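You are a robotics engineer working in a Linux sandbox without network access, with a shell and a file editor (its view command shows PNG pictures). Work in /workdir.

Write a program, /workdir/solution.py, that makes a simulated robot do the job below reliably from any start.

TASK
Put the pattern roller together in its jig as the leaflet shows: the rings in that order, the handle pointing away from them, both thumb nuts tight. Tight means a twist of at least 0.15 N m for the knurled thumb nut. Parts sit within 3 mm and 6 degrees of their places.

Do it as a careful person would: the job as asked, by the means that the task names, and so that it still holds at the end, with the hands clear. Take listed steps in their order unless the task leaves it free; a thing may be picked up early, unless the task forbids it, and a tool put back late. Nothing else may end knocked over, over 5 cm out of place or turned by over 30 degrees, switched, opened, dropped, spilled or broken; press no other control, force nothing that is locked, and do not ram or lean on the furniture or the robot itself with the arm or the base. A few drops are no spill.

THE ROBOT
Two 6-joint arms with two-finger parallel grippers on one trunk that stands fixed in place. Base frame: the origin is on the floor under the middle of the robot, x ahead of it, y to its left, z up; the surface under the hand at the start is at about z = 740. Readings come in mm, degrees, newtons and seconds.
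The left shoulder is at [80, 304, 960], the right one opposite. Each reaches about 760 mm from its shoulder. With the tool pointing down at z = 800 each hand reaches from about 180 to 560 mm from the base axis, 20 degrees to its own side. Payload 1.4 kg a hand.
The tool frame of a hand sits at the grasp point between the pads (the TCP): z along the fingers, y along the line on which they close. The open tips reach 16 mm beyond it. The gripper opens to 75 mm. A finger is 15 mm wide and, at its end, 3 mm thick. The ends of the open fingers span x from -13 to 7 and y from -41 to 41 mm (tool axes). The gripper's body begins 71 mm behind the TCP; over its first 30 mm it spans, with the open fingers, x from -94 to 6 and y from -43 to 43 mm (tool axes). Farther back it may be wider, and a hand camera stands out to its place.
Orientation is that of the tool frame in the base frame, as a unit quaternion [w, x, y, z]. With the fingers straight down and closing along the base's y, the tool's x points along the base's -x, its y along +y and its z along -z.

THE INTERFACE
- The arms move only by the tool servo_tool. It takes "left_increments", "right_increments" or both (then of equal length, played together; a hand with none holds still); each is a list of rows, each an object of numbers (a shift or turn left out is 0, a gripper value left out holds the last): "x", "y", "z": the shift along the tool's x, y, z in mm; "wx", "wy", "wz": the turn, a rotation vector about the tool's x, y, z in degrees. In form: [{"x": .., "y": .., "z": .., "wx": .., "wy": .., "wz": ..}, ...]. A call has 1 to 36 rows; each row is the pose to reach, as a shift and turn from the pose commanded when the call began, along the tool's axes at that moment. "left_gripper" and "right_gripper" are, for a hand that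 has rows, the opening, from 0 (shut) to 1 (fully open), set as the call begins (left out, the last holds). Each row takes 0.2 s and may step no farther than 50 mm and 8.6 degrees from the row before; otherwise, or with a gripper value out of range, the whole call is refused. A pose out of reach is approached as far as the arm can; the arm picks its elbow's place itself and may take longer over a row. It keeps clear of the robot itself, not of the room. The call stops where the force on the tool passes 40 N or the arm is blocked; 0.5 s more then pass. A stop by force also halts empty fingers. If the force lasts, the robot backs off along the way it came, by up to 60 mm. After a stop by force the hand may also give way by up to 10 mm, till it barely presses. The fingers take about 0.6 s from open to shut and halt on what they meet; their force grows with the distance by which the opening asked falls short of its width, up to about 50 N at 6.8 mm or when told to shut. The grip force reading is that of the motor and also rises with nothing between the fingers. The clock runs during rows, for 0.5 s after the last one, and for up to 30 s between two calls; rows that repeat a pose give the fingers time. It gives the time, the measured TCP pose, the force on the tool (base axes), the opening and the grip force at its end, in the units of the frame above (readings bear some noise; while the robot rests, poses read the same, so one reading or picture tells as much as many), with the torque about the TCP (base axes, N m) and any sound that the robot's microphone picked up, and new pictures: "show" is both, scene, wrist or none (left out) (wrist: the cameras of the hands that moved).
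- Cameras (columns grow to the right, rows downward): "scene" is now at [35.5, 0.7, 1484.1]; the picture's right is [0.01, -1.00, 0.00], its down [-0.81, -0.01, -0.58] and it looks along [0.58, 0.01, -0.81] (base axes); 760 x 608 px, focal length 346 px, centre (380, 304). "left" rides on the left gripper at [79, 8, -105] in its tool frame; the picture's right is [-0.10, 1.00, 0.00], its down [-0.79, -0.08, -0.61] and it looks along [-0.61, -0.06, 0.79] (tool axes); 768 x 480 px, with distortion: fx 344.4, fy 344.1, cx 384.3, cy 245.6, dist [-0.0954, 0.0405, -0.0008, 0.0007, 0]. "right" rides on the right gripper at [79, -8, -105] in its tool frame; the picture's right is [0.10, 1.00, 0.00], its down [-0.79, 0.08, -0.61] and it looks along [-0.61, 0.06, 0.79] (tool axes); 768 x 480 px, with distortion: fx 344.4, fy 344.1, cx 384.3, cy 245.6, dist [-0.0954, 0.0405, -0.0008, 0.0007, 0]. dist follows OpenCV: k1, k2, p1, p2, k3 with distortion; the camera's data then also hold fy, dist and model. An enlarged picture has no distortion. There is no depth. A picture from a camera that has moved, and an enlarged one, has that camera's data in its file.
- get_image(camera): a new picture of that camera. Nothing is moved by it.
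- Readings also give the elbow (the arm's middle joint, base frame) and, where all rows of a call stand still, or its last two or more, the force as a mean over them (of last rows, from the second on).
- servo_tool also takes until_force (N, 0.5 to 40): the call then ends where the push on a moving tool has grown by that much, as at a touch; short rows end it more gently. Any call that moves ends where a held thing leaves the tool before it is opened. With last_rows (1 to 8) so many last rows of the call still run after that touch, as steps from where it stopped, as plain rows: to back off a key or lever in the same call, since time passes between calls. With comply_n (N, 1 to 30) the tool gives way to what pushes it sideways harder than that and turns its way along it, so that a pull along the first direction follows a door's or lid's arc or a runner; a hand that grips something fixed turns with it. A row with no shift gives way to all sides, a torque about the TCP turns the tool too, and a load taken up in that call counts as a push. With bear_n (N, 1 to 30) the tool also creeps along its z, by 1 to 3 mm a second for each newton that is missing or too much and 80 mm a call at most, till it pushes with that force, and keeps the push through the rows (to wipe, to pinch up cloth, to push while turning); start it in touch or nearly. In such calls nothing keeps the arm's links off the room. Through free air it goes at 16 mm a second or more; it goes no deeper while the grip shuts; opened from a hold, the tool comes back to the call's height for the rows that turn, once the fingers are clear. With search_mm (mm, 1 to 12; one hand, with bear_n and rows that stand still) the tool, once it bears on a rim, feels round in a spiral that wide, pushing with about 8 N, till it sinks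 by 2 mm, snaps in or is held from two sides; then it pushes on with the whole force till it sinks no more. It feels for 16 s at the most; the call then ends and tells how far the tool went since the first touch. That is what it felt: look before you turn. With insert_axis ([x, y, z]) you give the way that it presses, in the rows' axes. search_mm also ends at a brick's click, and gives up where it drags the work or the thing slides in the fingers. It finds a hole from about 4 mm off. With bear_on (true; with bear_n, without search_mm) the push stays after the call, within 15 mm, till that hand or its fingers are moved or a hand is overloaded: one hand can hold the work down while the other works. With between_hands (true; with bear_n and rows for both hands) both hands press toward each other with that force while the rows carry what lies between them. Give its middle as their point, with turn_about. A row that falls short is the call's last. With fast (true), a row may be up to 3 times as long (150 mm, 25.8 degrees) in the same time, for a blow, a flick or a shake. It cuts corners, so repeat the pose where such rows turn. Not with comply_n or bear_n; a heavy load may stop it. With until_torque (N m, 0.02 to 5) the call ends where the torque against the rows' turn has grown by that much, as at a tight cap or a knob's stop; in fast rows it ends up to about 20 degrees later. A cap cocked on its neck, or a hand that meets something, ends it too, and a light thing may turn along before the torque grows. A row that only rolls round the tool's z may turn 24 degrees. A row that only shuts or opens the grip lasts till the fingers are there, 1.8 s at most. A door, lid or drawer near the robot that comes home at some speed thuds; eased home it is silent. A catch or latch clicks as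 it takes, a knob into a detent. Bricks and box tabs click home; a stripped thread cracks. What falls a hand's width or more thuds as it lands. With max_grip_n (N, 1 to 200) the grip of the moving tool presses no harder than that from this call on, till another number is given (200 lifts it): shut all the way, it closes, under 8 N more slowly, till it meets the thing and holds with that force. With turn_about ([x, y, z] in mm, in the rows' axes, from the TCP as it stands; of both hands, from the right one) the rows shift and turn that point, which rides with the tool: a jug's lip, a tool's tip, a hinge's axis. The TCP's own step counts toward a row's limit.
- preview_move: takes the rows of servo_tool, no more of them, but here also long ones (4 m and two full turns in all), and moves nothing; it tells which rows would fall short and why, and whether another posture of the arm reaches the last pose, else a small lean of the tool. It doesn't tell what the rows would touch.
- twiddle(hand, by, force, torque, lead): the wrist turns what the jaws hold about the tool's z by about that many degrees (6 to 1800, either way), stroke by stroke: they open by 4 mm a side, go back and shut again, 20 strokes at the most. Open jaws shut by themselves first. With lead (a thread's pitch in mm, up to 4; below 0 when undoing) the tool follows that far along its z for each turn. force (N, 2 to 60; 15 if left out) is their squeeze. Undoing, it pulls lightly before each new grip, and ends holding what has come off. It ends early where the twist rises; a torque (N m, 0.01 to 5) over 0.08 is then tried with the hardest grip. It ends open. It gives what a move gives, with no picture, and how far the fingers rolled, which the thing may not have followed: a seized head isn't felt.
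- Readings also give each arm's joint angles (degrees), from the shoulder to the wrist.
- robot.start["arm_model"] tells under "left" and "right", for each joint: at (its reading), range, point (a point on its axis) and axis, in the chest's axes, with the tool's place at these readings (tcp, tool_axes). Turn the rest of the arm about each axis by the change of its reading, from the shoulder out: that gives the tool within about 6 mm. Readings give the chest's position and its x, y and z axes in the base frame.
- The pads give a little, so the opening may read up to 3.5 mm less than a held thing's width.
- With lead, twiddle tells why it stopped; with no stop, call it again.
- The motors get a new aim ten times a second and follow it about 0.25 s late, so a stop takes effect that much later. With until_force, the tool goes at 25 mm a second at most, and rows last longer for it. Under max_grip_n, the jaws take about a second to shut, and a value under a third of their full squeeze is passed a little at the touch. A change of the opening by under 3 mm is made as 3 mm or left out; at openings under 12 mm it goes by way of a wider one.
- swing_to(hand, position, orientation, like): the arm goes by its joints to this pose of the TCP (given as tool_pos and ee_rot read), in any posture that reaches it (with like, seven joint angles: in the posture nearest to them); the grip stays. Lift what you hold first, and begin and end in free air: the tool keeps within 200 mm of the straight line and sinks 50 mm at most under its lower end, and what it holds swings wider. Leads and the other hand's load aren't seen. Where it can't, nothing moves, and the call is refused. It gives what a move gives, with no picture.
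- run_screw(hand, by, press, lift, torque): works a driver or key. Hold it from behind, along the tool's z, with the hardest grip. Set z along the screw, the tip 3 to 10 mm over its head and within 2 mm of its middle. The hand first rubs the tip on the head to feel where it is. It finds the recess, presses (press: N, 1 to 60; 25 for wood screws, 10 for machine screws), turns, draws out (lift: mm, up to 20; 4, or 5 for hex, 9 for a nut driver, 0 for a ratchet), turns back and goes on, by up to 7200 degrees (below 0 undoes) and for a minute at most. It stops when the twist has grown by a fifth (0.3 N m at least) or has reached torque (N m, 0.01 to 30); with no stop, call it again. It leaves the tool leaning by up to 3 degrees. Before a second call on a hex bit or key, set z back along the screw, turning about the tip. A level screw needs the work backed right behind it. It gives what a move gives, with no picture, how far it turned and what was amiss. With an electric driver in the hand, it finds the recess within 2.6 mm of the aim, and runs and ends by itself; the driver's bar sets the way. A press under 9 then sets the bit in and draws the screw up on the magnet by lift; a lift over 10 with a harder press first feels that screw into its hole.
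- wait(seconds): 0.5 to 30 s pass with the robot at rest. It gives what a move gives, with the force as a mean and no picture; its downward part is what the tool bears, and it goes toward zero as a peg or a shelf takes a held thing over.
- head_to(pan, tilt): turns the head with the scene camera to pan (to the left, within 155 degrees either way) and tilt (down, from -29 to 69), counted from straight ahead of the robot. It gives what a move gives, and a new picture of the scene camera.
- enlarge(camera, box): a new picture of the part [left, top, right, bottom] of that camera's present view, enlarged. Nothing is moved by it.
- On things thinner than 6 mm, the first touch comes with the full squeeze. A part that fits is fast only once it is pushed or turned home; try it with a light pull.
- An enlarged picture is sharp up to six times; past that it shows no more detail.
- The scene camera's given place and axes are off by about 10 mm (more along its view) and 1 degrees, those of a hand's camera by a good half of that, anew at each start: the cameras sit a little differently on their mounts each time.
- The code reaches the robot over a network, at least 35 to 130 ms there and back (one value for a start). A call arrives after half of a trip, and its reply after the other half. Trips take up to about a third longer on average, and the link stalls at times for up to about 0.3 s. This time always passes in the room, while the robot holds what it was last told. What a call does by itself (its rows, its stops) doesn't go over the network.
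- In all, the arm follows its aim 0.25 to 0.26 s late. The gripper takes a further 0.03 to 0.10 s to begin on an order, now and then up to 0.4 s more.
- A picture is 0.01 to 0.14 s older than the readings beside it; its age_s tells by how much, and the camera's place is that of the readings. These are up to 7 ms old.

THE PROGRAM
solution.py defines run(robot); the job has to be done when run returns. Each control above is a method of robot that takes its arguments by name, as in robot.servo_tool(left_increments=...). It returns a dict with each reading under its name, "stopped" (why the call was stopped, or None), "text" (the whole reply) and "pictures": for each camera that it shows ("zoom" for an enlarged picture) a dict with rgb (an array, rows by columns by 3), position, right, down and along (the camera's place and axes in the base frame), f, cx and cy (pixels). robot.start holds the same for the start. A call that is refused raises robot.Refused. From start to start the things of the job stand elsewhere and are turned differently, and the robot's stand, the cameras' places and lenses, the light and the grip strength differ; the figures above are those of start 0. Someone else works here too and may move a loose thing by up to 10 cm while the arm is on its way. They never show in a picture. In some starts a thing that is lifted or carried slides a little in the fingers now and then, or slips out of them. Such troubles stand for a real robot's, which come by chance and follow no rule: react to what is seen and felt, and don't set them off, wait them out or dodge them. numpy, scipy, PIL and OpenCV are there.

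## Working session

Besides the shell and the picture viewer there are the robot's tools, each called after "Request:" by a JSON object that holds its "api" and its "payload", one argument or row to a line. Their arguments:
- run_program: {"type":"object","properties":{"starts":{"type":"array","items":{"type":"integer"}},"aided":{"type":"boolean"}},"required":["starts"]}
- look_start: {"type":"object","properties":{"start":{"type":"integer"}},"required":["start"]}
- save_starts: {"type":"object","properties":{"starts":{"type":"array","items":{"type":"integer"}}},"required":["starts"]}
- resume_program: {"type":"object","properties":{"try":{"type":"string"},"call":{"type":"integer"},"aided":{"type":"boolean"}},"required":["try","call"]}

Start 0 reads:
time_s: 0.0
left_tool_pos: [284.6, 358.6, 997.0]
left_ee_rot: [-0.001, 0.001, 1.0, -0.002]
left_wrist_force: [-0.1, 0.6, 0.4]
left_ft_torque: [0.04, 0.01, 0.01]
left_gripper_width: 75.0
left_grip_force: 0.0
left_joint angles: [-12.4, 0.8, 0.0, 100.0, 79.4, 89.8, -12.5]
left_elbow: [83.0, 305.1, 1224.0]
right_tool_pos: [272.4, -1.4, 997.3]
right_ee_rot: [-0.002, -0.001, 1.0, 0.005]
right_wrist_force: [-0.5, -0.1, 0.3]
right_ft_torque: [0.02, -0.02, -0.01]
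right_gripper_width: 75.0
right_grip_force: 0.0
right_joint angles: [49.2, 28.1, 0.0, 65.4, 86.2, 89.5, 49.1]
right_elbow: [154.1, -191.0, 1192.9]
chest position: [0.2, -0.1, 959.9]
chest axes: [[1.0, 0.0, 0.0], [0.0, 1.0, 0.0], [0.0, 0.0, 1.0]]
head pan, tilt: [0.5, 54.4]
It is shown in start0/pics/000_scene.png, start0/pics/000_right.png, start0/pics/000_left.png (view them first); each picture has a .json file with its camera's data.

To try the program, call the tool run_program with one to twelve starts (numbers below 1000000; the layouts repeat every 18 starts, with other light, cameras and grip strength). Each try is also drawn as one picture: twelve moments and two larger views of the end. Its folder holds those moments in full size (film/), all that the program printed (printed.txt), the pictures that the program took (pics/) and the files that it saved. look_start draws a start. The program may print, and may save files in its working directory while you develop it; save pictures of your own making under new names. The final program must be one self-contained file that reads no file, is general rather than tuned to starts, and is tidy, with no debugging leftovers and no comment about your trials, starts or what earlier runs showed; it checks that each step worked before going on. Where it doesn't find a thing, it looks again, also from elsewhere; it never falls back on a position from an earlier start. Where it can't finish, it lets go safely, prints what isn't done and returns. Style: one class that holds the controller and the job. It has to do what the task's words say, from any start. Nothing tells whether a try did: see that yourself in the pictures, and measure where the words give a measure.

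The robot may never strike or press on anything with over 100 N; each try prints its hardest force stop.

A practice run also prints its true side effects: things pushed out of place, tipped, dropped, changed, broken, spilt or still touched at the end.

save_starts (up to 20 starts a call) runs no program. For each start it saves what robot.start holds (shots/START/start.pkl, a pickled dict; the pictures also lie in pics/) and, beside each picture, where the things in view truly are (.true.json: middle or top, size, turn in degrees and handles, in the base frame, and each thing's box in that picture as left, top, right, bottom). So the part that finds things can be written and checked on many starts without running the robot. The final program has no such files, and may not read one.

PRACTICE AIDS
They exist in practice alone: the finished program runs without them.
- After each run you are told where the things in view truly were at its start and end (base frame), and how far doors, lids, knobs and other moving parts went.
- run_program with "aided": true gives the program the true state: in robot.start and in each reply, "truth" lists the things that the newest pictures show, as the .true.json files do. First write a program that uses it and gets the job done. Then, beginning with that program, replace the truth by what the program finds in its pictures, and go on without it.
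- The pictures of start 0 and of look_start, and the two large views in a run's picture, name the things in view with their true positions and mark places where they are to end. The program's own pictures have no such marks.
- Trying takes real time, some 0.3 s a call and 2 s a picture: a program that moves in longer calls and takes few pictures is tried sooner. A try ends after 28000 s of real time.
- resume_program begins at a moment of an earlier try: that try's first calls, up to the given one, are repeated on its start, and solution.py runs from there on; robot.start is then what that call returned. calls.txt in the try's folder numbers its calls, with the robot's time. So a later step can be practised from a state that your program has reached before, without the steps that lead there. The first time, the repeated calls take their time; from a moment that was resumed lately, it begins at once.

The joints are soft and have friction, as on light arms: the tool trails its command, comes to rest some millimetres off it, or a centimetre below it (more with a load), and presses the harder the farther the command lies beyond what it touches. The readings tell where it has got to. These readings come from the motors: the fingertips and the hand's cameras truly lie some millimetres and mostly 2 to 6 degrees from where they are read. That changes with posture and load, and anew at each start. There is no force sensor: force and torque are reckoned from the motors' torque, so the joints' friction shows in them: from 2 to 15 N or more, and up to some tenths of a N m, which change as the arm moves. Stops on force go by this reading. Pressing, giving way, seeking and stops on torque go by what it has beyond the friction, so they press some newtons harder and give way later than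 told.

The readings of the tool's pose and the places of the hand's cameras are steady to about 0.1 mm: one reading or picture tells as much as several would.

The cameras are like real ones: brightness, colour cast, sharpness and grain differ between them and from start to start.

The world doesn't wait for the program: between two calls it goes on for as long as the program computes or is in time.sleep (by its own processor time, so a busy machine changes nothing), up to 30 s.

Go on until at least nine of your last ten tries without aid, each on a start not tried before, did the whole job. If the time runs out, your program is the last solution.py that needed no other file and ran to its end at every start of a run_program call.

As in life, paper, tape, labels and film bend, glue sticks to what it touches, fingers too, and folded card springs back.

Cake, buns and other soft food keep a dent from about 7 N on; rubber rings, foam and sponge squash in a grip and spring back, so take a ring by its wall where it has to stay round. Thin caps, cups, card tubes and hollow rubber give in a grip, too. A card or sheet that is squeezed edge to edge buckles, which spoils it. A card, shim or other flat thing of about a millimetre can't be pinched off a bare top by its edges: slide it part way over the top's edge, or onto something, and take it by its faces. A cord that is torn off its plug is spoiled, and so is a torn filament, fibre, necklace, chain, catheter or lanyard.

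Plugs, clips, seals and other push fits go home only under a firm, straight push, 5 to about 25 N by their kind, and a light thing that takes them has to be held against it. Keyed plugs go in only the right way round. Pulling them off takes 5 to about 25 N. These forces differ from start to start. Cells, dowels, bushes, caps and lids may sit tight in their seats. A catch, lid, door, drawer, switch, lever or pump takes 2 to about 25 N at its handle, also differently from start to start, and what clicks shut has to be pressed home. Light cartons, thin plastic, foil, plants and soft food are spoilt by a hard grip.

```bash
cd /workdir; ls -laR . | head -50; cat start0/pics/*.json; nproc; free -g; python3 -V
```

```text
.:
total 16
drwxr-xr-x  4 agent agent 4096 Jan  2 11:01 .
drwxr-xr-x 22 root  root  4096 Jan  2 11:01 ..
drwxr-xr-x  2 agent agent 4096 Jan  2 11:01 pics
drwxr-xr-x  3 agent agent 4096 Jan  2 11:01 start0

./pics:
total 8
drwxr-xr-x 2 agent agent 4096 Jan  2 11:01 .
drwxr-xr-x 4 agent agent 4096 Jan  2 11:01 ..

./start0:
total 12
drwxr-xr-x 3 agent agent 4096 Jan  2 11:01 .
drwxr-xr-x 4 agent agent 4096 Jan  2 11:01 ..
drwxr-xr-x 2 agent agent 4096 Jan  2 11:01 pics

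./start0/pics:
total 1400
drwxr-xr-x 2 agent agent   4096 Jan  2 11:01 .
drwxr-xr-x 3 agent agent   4096 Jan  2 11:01 ..
-rw-r--r-- 1 agent agent    276 Jan  1  1970 000_left.json
-rw-r--r-- 1 agent agent 416666 Jan  1  1970 000_left.png
-rw-r--r-- 1 agent agent    274 Jan  1  1970 000_right.json
-rw-r--r-- 1 agent agent 440874 Jan  1  1970 000_right.png
-rw-r--r-- 1 agent agent    189 Jan  1  1970 000_scene.json
-rw-r--r-- 1 agent agent 549256 Jan  1  1970 000_scene.png
{"position": [206.2, 367.1, 1102.0], "right": [0.098, 0.9952, -0.0033], "down": [0.7881, -0.0756, 0.6109], "along": [0.6077, -0.0626, -0.7917], "f": 344.4, "cx": 384.3, "cy": 245.6, "fy": 344.1, "dist": [-0.0954, 0.0405, -0.0008, 0.0007, 0], "model": "radial", "age_s": 0.034}{"position": [192.3, -10.2, 1102.1], "right": [-0.1001, 0.9949, 0.0096], "down": [0.7891, 0.0735, 0.6099], "along": [0.606, 0.0686, -0.7925], "f": 344.4, "cx": 384.3, "cy": 245.6, "fy": 344.1, "dist": [-0.0954, 0.0405, -0.0008, 0.0007, 0], "model": "radial", "age_s": 0.048}{"position": [35.5, 0.7, 1484.1], "right": [0.0088, -1.0, 0.0], "down": [-0.813, -0.0071, -0.5822], "along": [0.5822, 0.0051, -0.8131], "f": 345.7, "cx": 380.0, "cy": 304.0, "age_s": 0.037}2
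               total        used        free      shared  buff/cache   available
Mem:               3           0           3           0           0           3
Swap:              0           0           0
Python 3.13.15
```

View /workdir/start0/pics/000_scene.png

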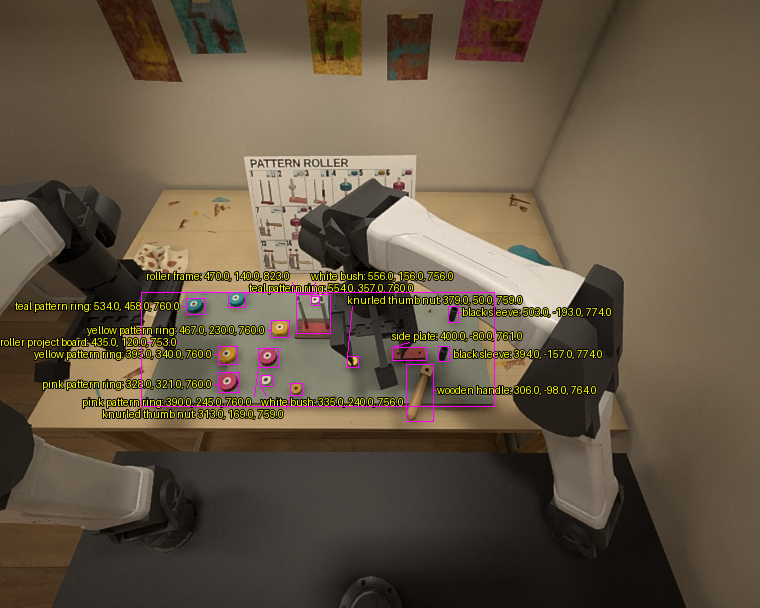

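View /workdir/start0/pics/000_right.png

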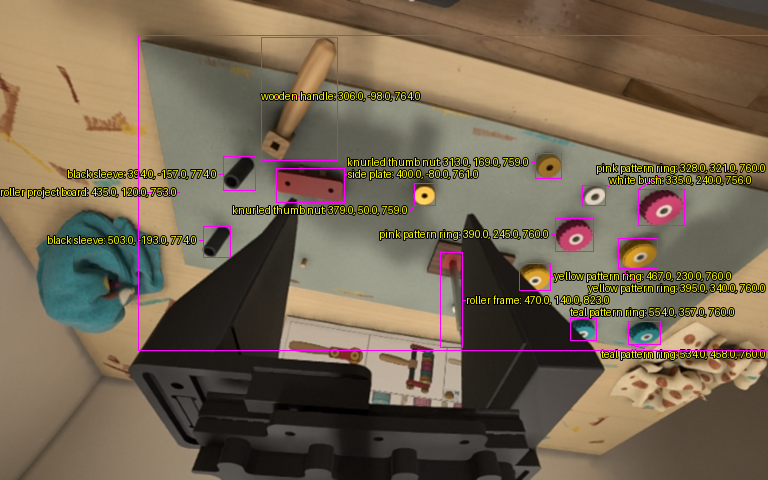

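View /workdir/start0/pics/000_left.png

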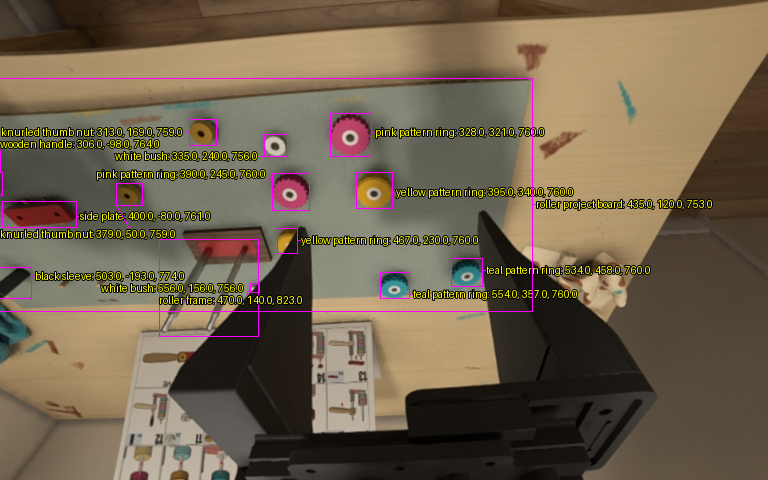

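Request:
{"api": "save_starts", "payload": {
  "starts": [0,1,2,3,4,5,6,7,8,9,10,11,12,13,14,15,16,17]
}}

```text
shots/0: start.pkl, pics/000_scene.true.json, pics/000_right.true.json, pics/000_left.true.json
shots/1: start.pkl, pics/000_scene.true.json, pics/000_right.true.json, pics/000_left.true.json
shots/2: start.pkl, pics/000_scene.true.json, pics/000_right.true.json, pics/000_left.true.json
shots/3: start.pkl, pics/000_scene.true.json, pics/000_right.true.json, pics/000_left.true.json
shots/4: start.pkl, pics/000_scene.true.json, pics/000_right.true.json, pics/000_left.true.json
shots/5: start.pkl, pics/000_scene.true.json, pics/000_right.true.json, pics/000_left.true.json
shots/6: start.pkl, pics/000_scene.true.json, pics/000_right.true.json, pics/000_left.true.json
shots/7: start.pkl, pics/000_scene.true.json, pics/000_right.true.json, pics/000_left.true.json
shots/8: start.pkl, pics/000_scene.true.json, pics/000_right.true.json, pics/000_left.true.json
shots/9: start.pkl, pics/000_scene.true.json, pics/000_right.true.json, pics/000_left.true.json
shots/10: start.pkl, pics/000_scene.true.json, pics/000_right.true.json, pics/000_left.true.json
shots/11: start.pkl, pics/000_scene.true.json, pics/000_right.true.json, pics/000_left.true.json
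shots/12: start.pkl, pics/000_scene.true.json, pics/000_right.true.json, pics/000_left.true.json
shots/13: start.pkl, pics/000_scene.true.json, pics/000_right.true.json, pics/000_left.true.json
shots/14: start.pkl, pics/000_scene.true.json, pics/000_right.true.json, pics/000_left.true.json
shots/15: start.pkl, pics/000_scene.true.json, pics/000_right.true.json, pics/000_left.true.json
shots/16: start.pkl, pics/000_scene.true.json, pics/000_right.true.json, pics/000_left.true.json
shots/17: start.pkl, pics/000_scene.true.json, pics/000_right.true.json, pics/000_left.true.json
```

Request:
{"api": "look_start", "payload": {
  "start": 1
}}

```text
time_s: 0.0
left_tool_pos: [256.4, 467.6, 996.6]
left_ee_rot: [0.0, -0.002, 1.0, 0.004]
left_wrist_force: [-0.1, 1.2, 0.2]
left_ft_torque: [-0.01, 0.03, 0.02]
left_gripper_width: 75.0
left_grip_force: 0.0
left_joint angles: [-34.6, 4.4, 0.0, 96.2, 79.1, 90.4, -34.5]
left_elbow: [92.9, 322.9, 1222.8]
right_tool_pos: [310.8, -122.2, 997.0]
right_ee_rot: [0.001, -0.002, 1.0, 0.003]
right_wrist_force: [-0.2, -0.3, -0.3]
right_ft_torque: [0.0, -0.01, 0.04]
right_gripper_width: 75.0
right_grip_force: 0.0
right_joint angles: [31.0, 15.8, 0.0, 82.6, 81.3, 89.7, 30.8]
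right_elbow: [139.0, -252.9, 1213.8]
chest position: [0.2, -0.0, 959.9]
chest axes: [[1.0, 0.0004, 0.0], [-0.0004, 1.0, 0.0], [0.0, 0.0, 1.0]]
head pan, tilt: [3.2, 57.7]
pictures: runs/002_start1/pics/000_scene.png, runs/002_start1/pics/000_right.png, runs/002_start1/pics/000_left.png
```

```bash
cd /workdir; ls shots/0/pics; cat shots/0/pics/000_scene.true.json; python3 -c "
import pickle
d=pickle.load(open('shots/0/start.pkl','rb'))
for k,v in d.items():
    if k!='pictures': print(k,repr(v))
for k,v in d['pictures'].items(): print(k,{a:b for a,b in v.items() if a!='rgb'})
"; pip list 2>/dev/null
```

```text
000_left.json
000_left.png
000_left.true.json
000_right.json
000_right.png
000_right.true.json
000_scene.json
000_scene.png
000_scene.true.json
{"time_s": 0.0, "things": [{"name": "white bush", "centre": [335.0, 240.0, 756.0], "size": [22.0, 22.0, 8.0], "yaw": -90.0, "tilt": 0, "foot_top_z": [752.0, 760.0], "box": [261, 375, 272, 386]}, {"name": "teal pattern ring", "centre": [554.0, 357.0, 760.0], "size": [40.0, 40.0, 16.0], "yaw": 101.0, "tilt": 0, "foot_top_z": [752.0, 768.0], "box": [228, 292, 245, 307]}, {"name": "yellow pattern ring", "centre": [467.0, 230.0, 760.0], "size": [40.0, 40.0, 16.0], "yaw": -115.0, "tilt": 0, "foot_top_z": [752.0, 768.0], "box": [271, 320, 289, 337]}, {"name": "pink pattern ring", "centre": [328.0, 321.0, 760.0], "size": [40.0, 40.0, 16.0], "yaw": -123.0, "tilt": 0, "foot_top_z": [752.0, 768.0], "box": [218, 372, 239, 392]}, {"name": "pink pattern ring", "centre": [390.0, 245.0, 760.0], "size": [40.0, 40.0, 16.0], "yaw": 171.0, "tilt": 0, "foot_top_z": [752.0, 768.0], "box": [258, 348, 278, 367]}, {"name": "teal pattern ring", "centre": [534.0, 458.0, 760.0], "size": [40.0, 40.0, 16.0], "yaw": 172.0, "tilt": 0, "foot_top_z": [752.0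, 768.0], "box": [186, 298, 204, 314]}, {"name": "yellow pattern ring", "centre": [395.0, 340.0, 760.0], "size": [40.0, 40.0, 16.0], "yaw": -90.0, "tilt": 0, "foot_top_z": [752.0, 768.0], "box": [218, 346, 237, 364]}, {"name": "white bush", "centre": [556.0, 156.0, 756.0], "size": [22.0, 22.0, 8.0], "yaw": -52.0, "tilt": 0, "foot_top_z": [752.0, 760.0], "box": [311, 296, 319, 305]}, {"name": "black sleeve", "centre": [394.0, -157.0, 774.0], "size": [18.0, 18.0, 44.0], "yaw": -148.0, "tilt": 0, "foot_top_z": [752.0, 796.0], "box": [438, 346, 449, 361]}, {"name": "black sleeve", "centre": [503.0, -193.0, 774.0], "size": [18.0, 18.0, 44.0], "yaw": 90.0, "tilt": 0, "foot_top_z": [752.0, 796.0], "box": [448, 306, 458, 322]}, {"name": "wooden handle", "centre": [306.0, -98.0, 764.0], "size": [126.0, 24.0, 24.0], "yaw": 158.0, "tilt": 0, "foot_top_z": [751.0, 776.0], "box": [406, 364, 433, 421]}, {"name": "side plate", "centre": [400.0, -80.0, 761.0], "size": [76.0, 26.0, 8.0], "yaw": -87.0, "tilt": 0, "foot_top_z": [757.0, 765.0], "box": [392, 347, 426, 360]}, {"name": "knurled thumb nut", "centre": [313.0, 169.0, 759.0], "size": [24.0, 24.0, 14.0], "yaw": -179.0, "tilt": 0, "foot_top_z": [752.0, 766.0], "box": [290, 383, 302, 395]}, {"name": "knurled thumb nut", "centre": [379.0, 50.0, 759.0], "size": [24.0, 24.0, 14.0], "yaw": -16.0, "tilt": 0, "foot_top_z": [752.0, 766.0], "box": [347, 356, 358, 367]}, {"name": "roller frame", "centre": [470.0, 140.0, 823.0], "size": [76.0, 26.0, 142.0], "yaw": -90.0, "tilt": 0, "foot_top_z": [752.0, 894.0], "box": [296, 294, 330, 333]}, {"name": "roller project board", "centre": [435.0, 120.0, 753.0], "size": [760.0, 300.0, 26.0], "yaw": -90.0, "tilt": 0, "foot_top_z": [740.0, 766.0], "box": [141, 292, 494, 406]}]}stopped None
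text 'time_s: 0.0\nleft_tool_pos: [284.6, 358.6, 997.0]\nleft_ee_rot: [-0.001, 0.001, 1.0, -0.002]\nleft_wrist_force: [-0.1, 0.6, 0.4]\nleft_ft_torque: [0.04, 0.01, 0.01]\nleft_gripper_width: 75.0\nleft_grip_force: 0.0\nleft_joint angles: [-12.4, 0.8, 0.0, 100.0, 79.4, 89.8, -12.5]\nleft_elbow: [83.0, 305.1, 1224.0]\nright_tool_pos: [272.4, -1.4, 997.3]\nright_ee_rot: [-0.002, -0.001, 1.0, 0.005]\nright_wrist_force: [-0.5, -0.1, 0.3]\nright_ft_torque: [0.02, -0.02, -0.01]\nright_gripper_width: 75.0\nright_grip_force: 0.0\nright_joint angles: [49.2, 28.1, 0.0, 65.4, 86.2, 89.5, 49.1]\nright_elbow: [154.1, -191.0, 1192.9]\nchest position: [0.2, -0.1, 959.9]\nchest axes: [[1.0, 0.0, 0.0], [0.0, 1.0, 0.0], [0.0, 0.0, 1.0]]\nhead pan, tilt: [0.5, 54.4]'
time_s 0.0
left_tool_pos [284.6, 358.6, 997.0]
left_ee_rot [-0.001, 0.001, 1.0, -0.002]
left_wrist_force [-0.1, 0.6, 0.4]
left_ft_torque [0.04, 0.01, 0.01]
left_gripper_width 75.0
left_grip_force 0.0
left_joint angles [-12.4, 0.8, 0.0, 100.0, 79.4, 89.8, -12.5]
left_elbow [83.0, 305.1, 1224.0]
right_tool_pos [272.4, -1.4, 997.3]
right_ee_rot [-0.002, -0.001, 1.0, 0.005]
right_wrist_force [-0.5, -0.1, 0.3]
right_ft_torque [0.02, -0.02, -0.01]
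right_gripper_width 75.0
right_grip_force 0.0
right_joint angles [49.2, 28.1, 0.0, 65.4, 86.2, 89.5, 49.1]
right_elbow [154.1, -191.0, 1192.9]
chest position [0.2, -0.1, 959.9]
chest axes [[1.0, 0.0, 0.0], [0.0, 1.0, 0.0], [0.0, 0.0, 1.0]]
head pan, tilt [0.5, 54.4]
arm_model {'left': {'at': [-12.42, 0.8, 0.0, 99.97, 79.38, 89.82, -12.5], 'range': [[-148.0, 173.0], [-88.0, 118.0], [0.0, 0.0], [2.0, 175.0], [-88.0, 88.0], [2.0, 178.0], [-118.0, 118.0]], 'point': [[60.0, 300.0, -40.9], [79.5, 304.3, 0.0], [79.5, 304.3, 0.0], [83.1, 305.1, 264.0], [329.1, 359.3, 277.2], [367.5, 367.7, 203.1], [328.9, 359.1, 167.9]], 'axis': [[0.0, 0.0, -1.0], [-0.2152, 0.9766, 0.0], [0.0, 0.0, 0.0], [-0.2152, 0.9766, 0.0], [-0.2152, 0.9766, 0.0], [0.9766, 0.2152, -0.0025], [0.0018, 0.0037, 1.0]], 'slides': [False, False, False, False, False, False, False], 'tcp': [284.6, 358.7, 36.9], 'tool_axes': [[-1.0, 0.0014, 0.0018], [0.0014, 1.0, -0.0037], [-0.0018, -0.0037, -1.0]]}, 'right': {'at': [49.16, 28.12, 0.0, 65.42, 86.21, 89.5, 49.07], 'range': [[-148.0, 173.0], [-88.0, 118.0], [0.0, 0.0], [2.0, 175.0], [-88.0, 88.0], [2.0, 178.0], [-118.0, 118.0]], 'point': [[60.0, -300.0, -40.9], [73.1, -284.9, 0.0], [73.1, -284.9, 0.0], [154.4, -190.7, 232.8], [316.8, -2.9, 277.6], [342.8, 27.2, 203.8], [316.9, -2.4, 168.3]], 'axis': [[0.0, 0.0, 1.0], [-0.7565, 0.654, 0.0], [0.0, 0.0, 0.0], [-0.7565, 0.654, 0.0], [-0.7565, 0.654, 0.0], [-0.654, -0.7565, -0.0043], [-0.0038, 0.009, -1.0]], 'slides': [False, False, False, False, False, False, False], 'tcp': [272.4, -1.3, 37.5], 'tool_axes': [[-1.0, -0.0015, 0.0038], [-0.0015, 1.0, 0.009], [-0.0038, 0.009, -1.0]]}}
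scene {'position': array([3.5500e+01, 7.0000e-01, 1.4841e+03]), 'right': array([ 0.0088, -1.    ,  0.    ]), 'down': array([-0.813 , -0.0071, -0.5822]), 'along': array([ 0.5822,  0.0051, -0.8131]), 'f': 345.7, 'cx': 380.0, 'cy': 304.0, 'age_s': 0.037}
right {'position': array([ 192.3,  -10.2, 1102.1]), 'right': array([-0.1001,  0.9949,  0.0096]), 'down': array([0.7891, 0.0735, 0.6099]), 'along': array([ 0.606 ,  0.0686, -0.7925]), 'f': 344.4, 'cx': 384.3, 'cy': 245.6, 'fy': 344.1, 'dist': array([-0.0954,  0.0405, -0.0008,  0.0007,  0.    ]), 'model': 'radial', 'age_s': 0.048}
left {'position': array([ 206.2,  367.1, 1102. ]), 'right': array([ 0.098 ,  0.9952, -0.0033]), 'down': array([ 0.7881, -0.0756,  0.6109]), 'along': array([ 0.6077, -0.0626, -0.7917]), 'f': 344.4, 'cx': 384.3, 'cy': 245.6, 'fy': 344.1, 'dist': array([-0.0954,  0.0405, -0.0008,  0.0007,  0.    ]), 'model': 'radial', 'age_s': 0.034}
```

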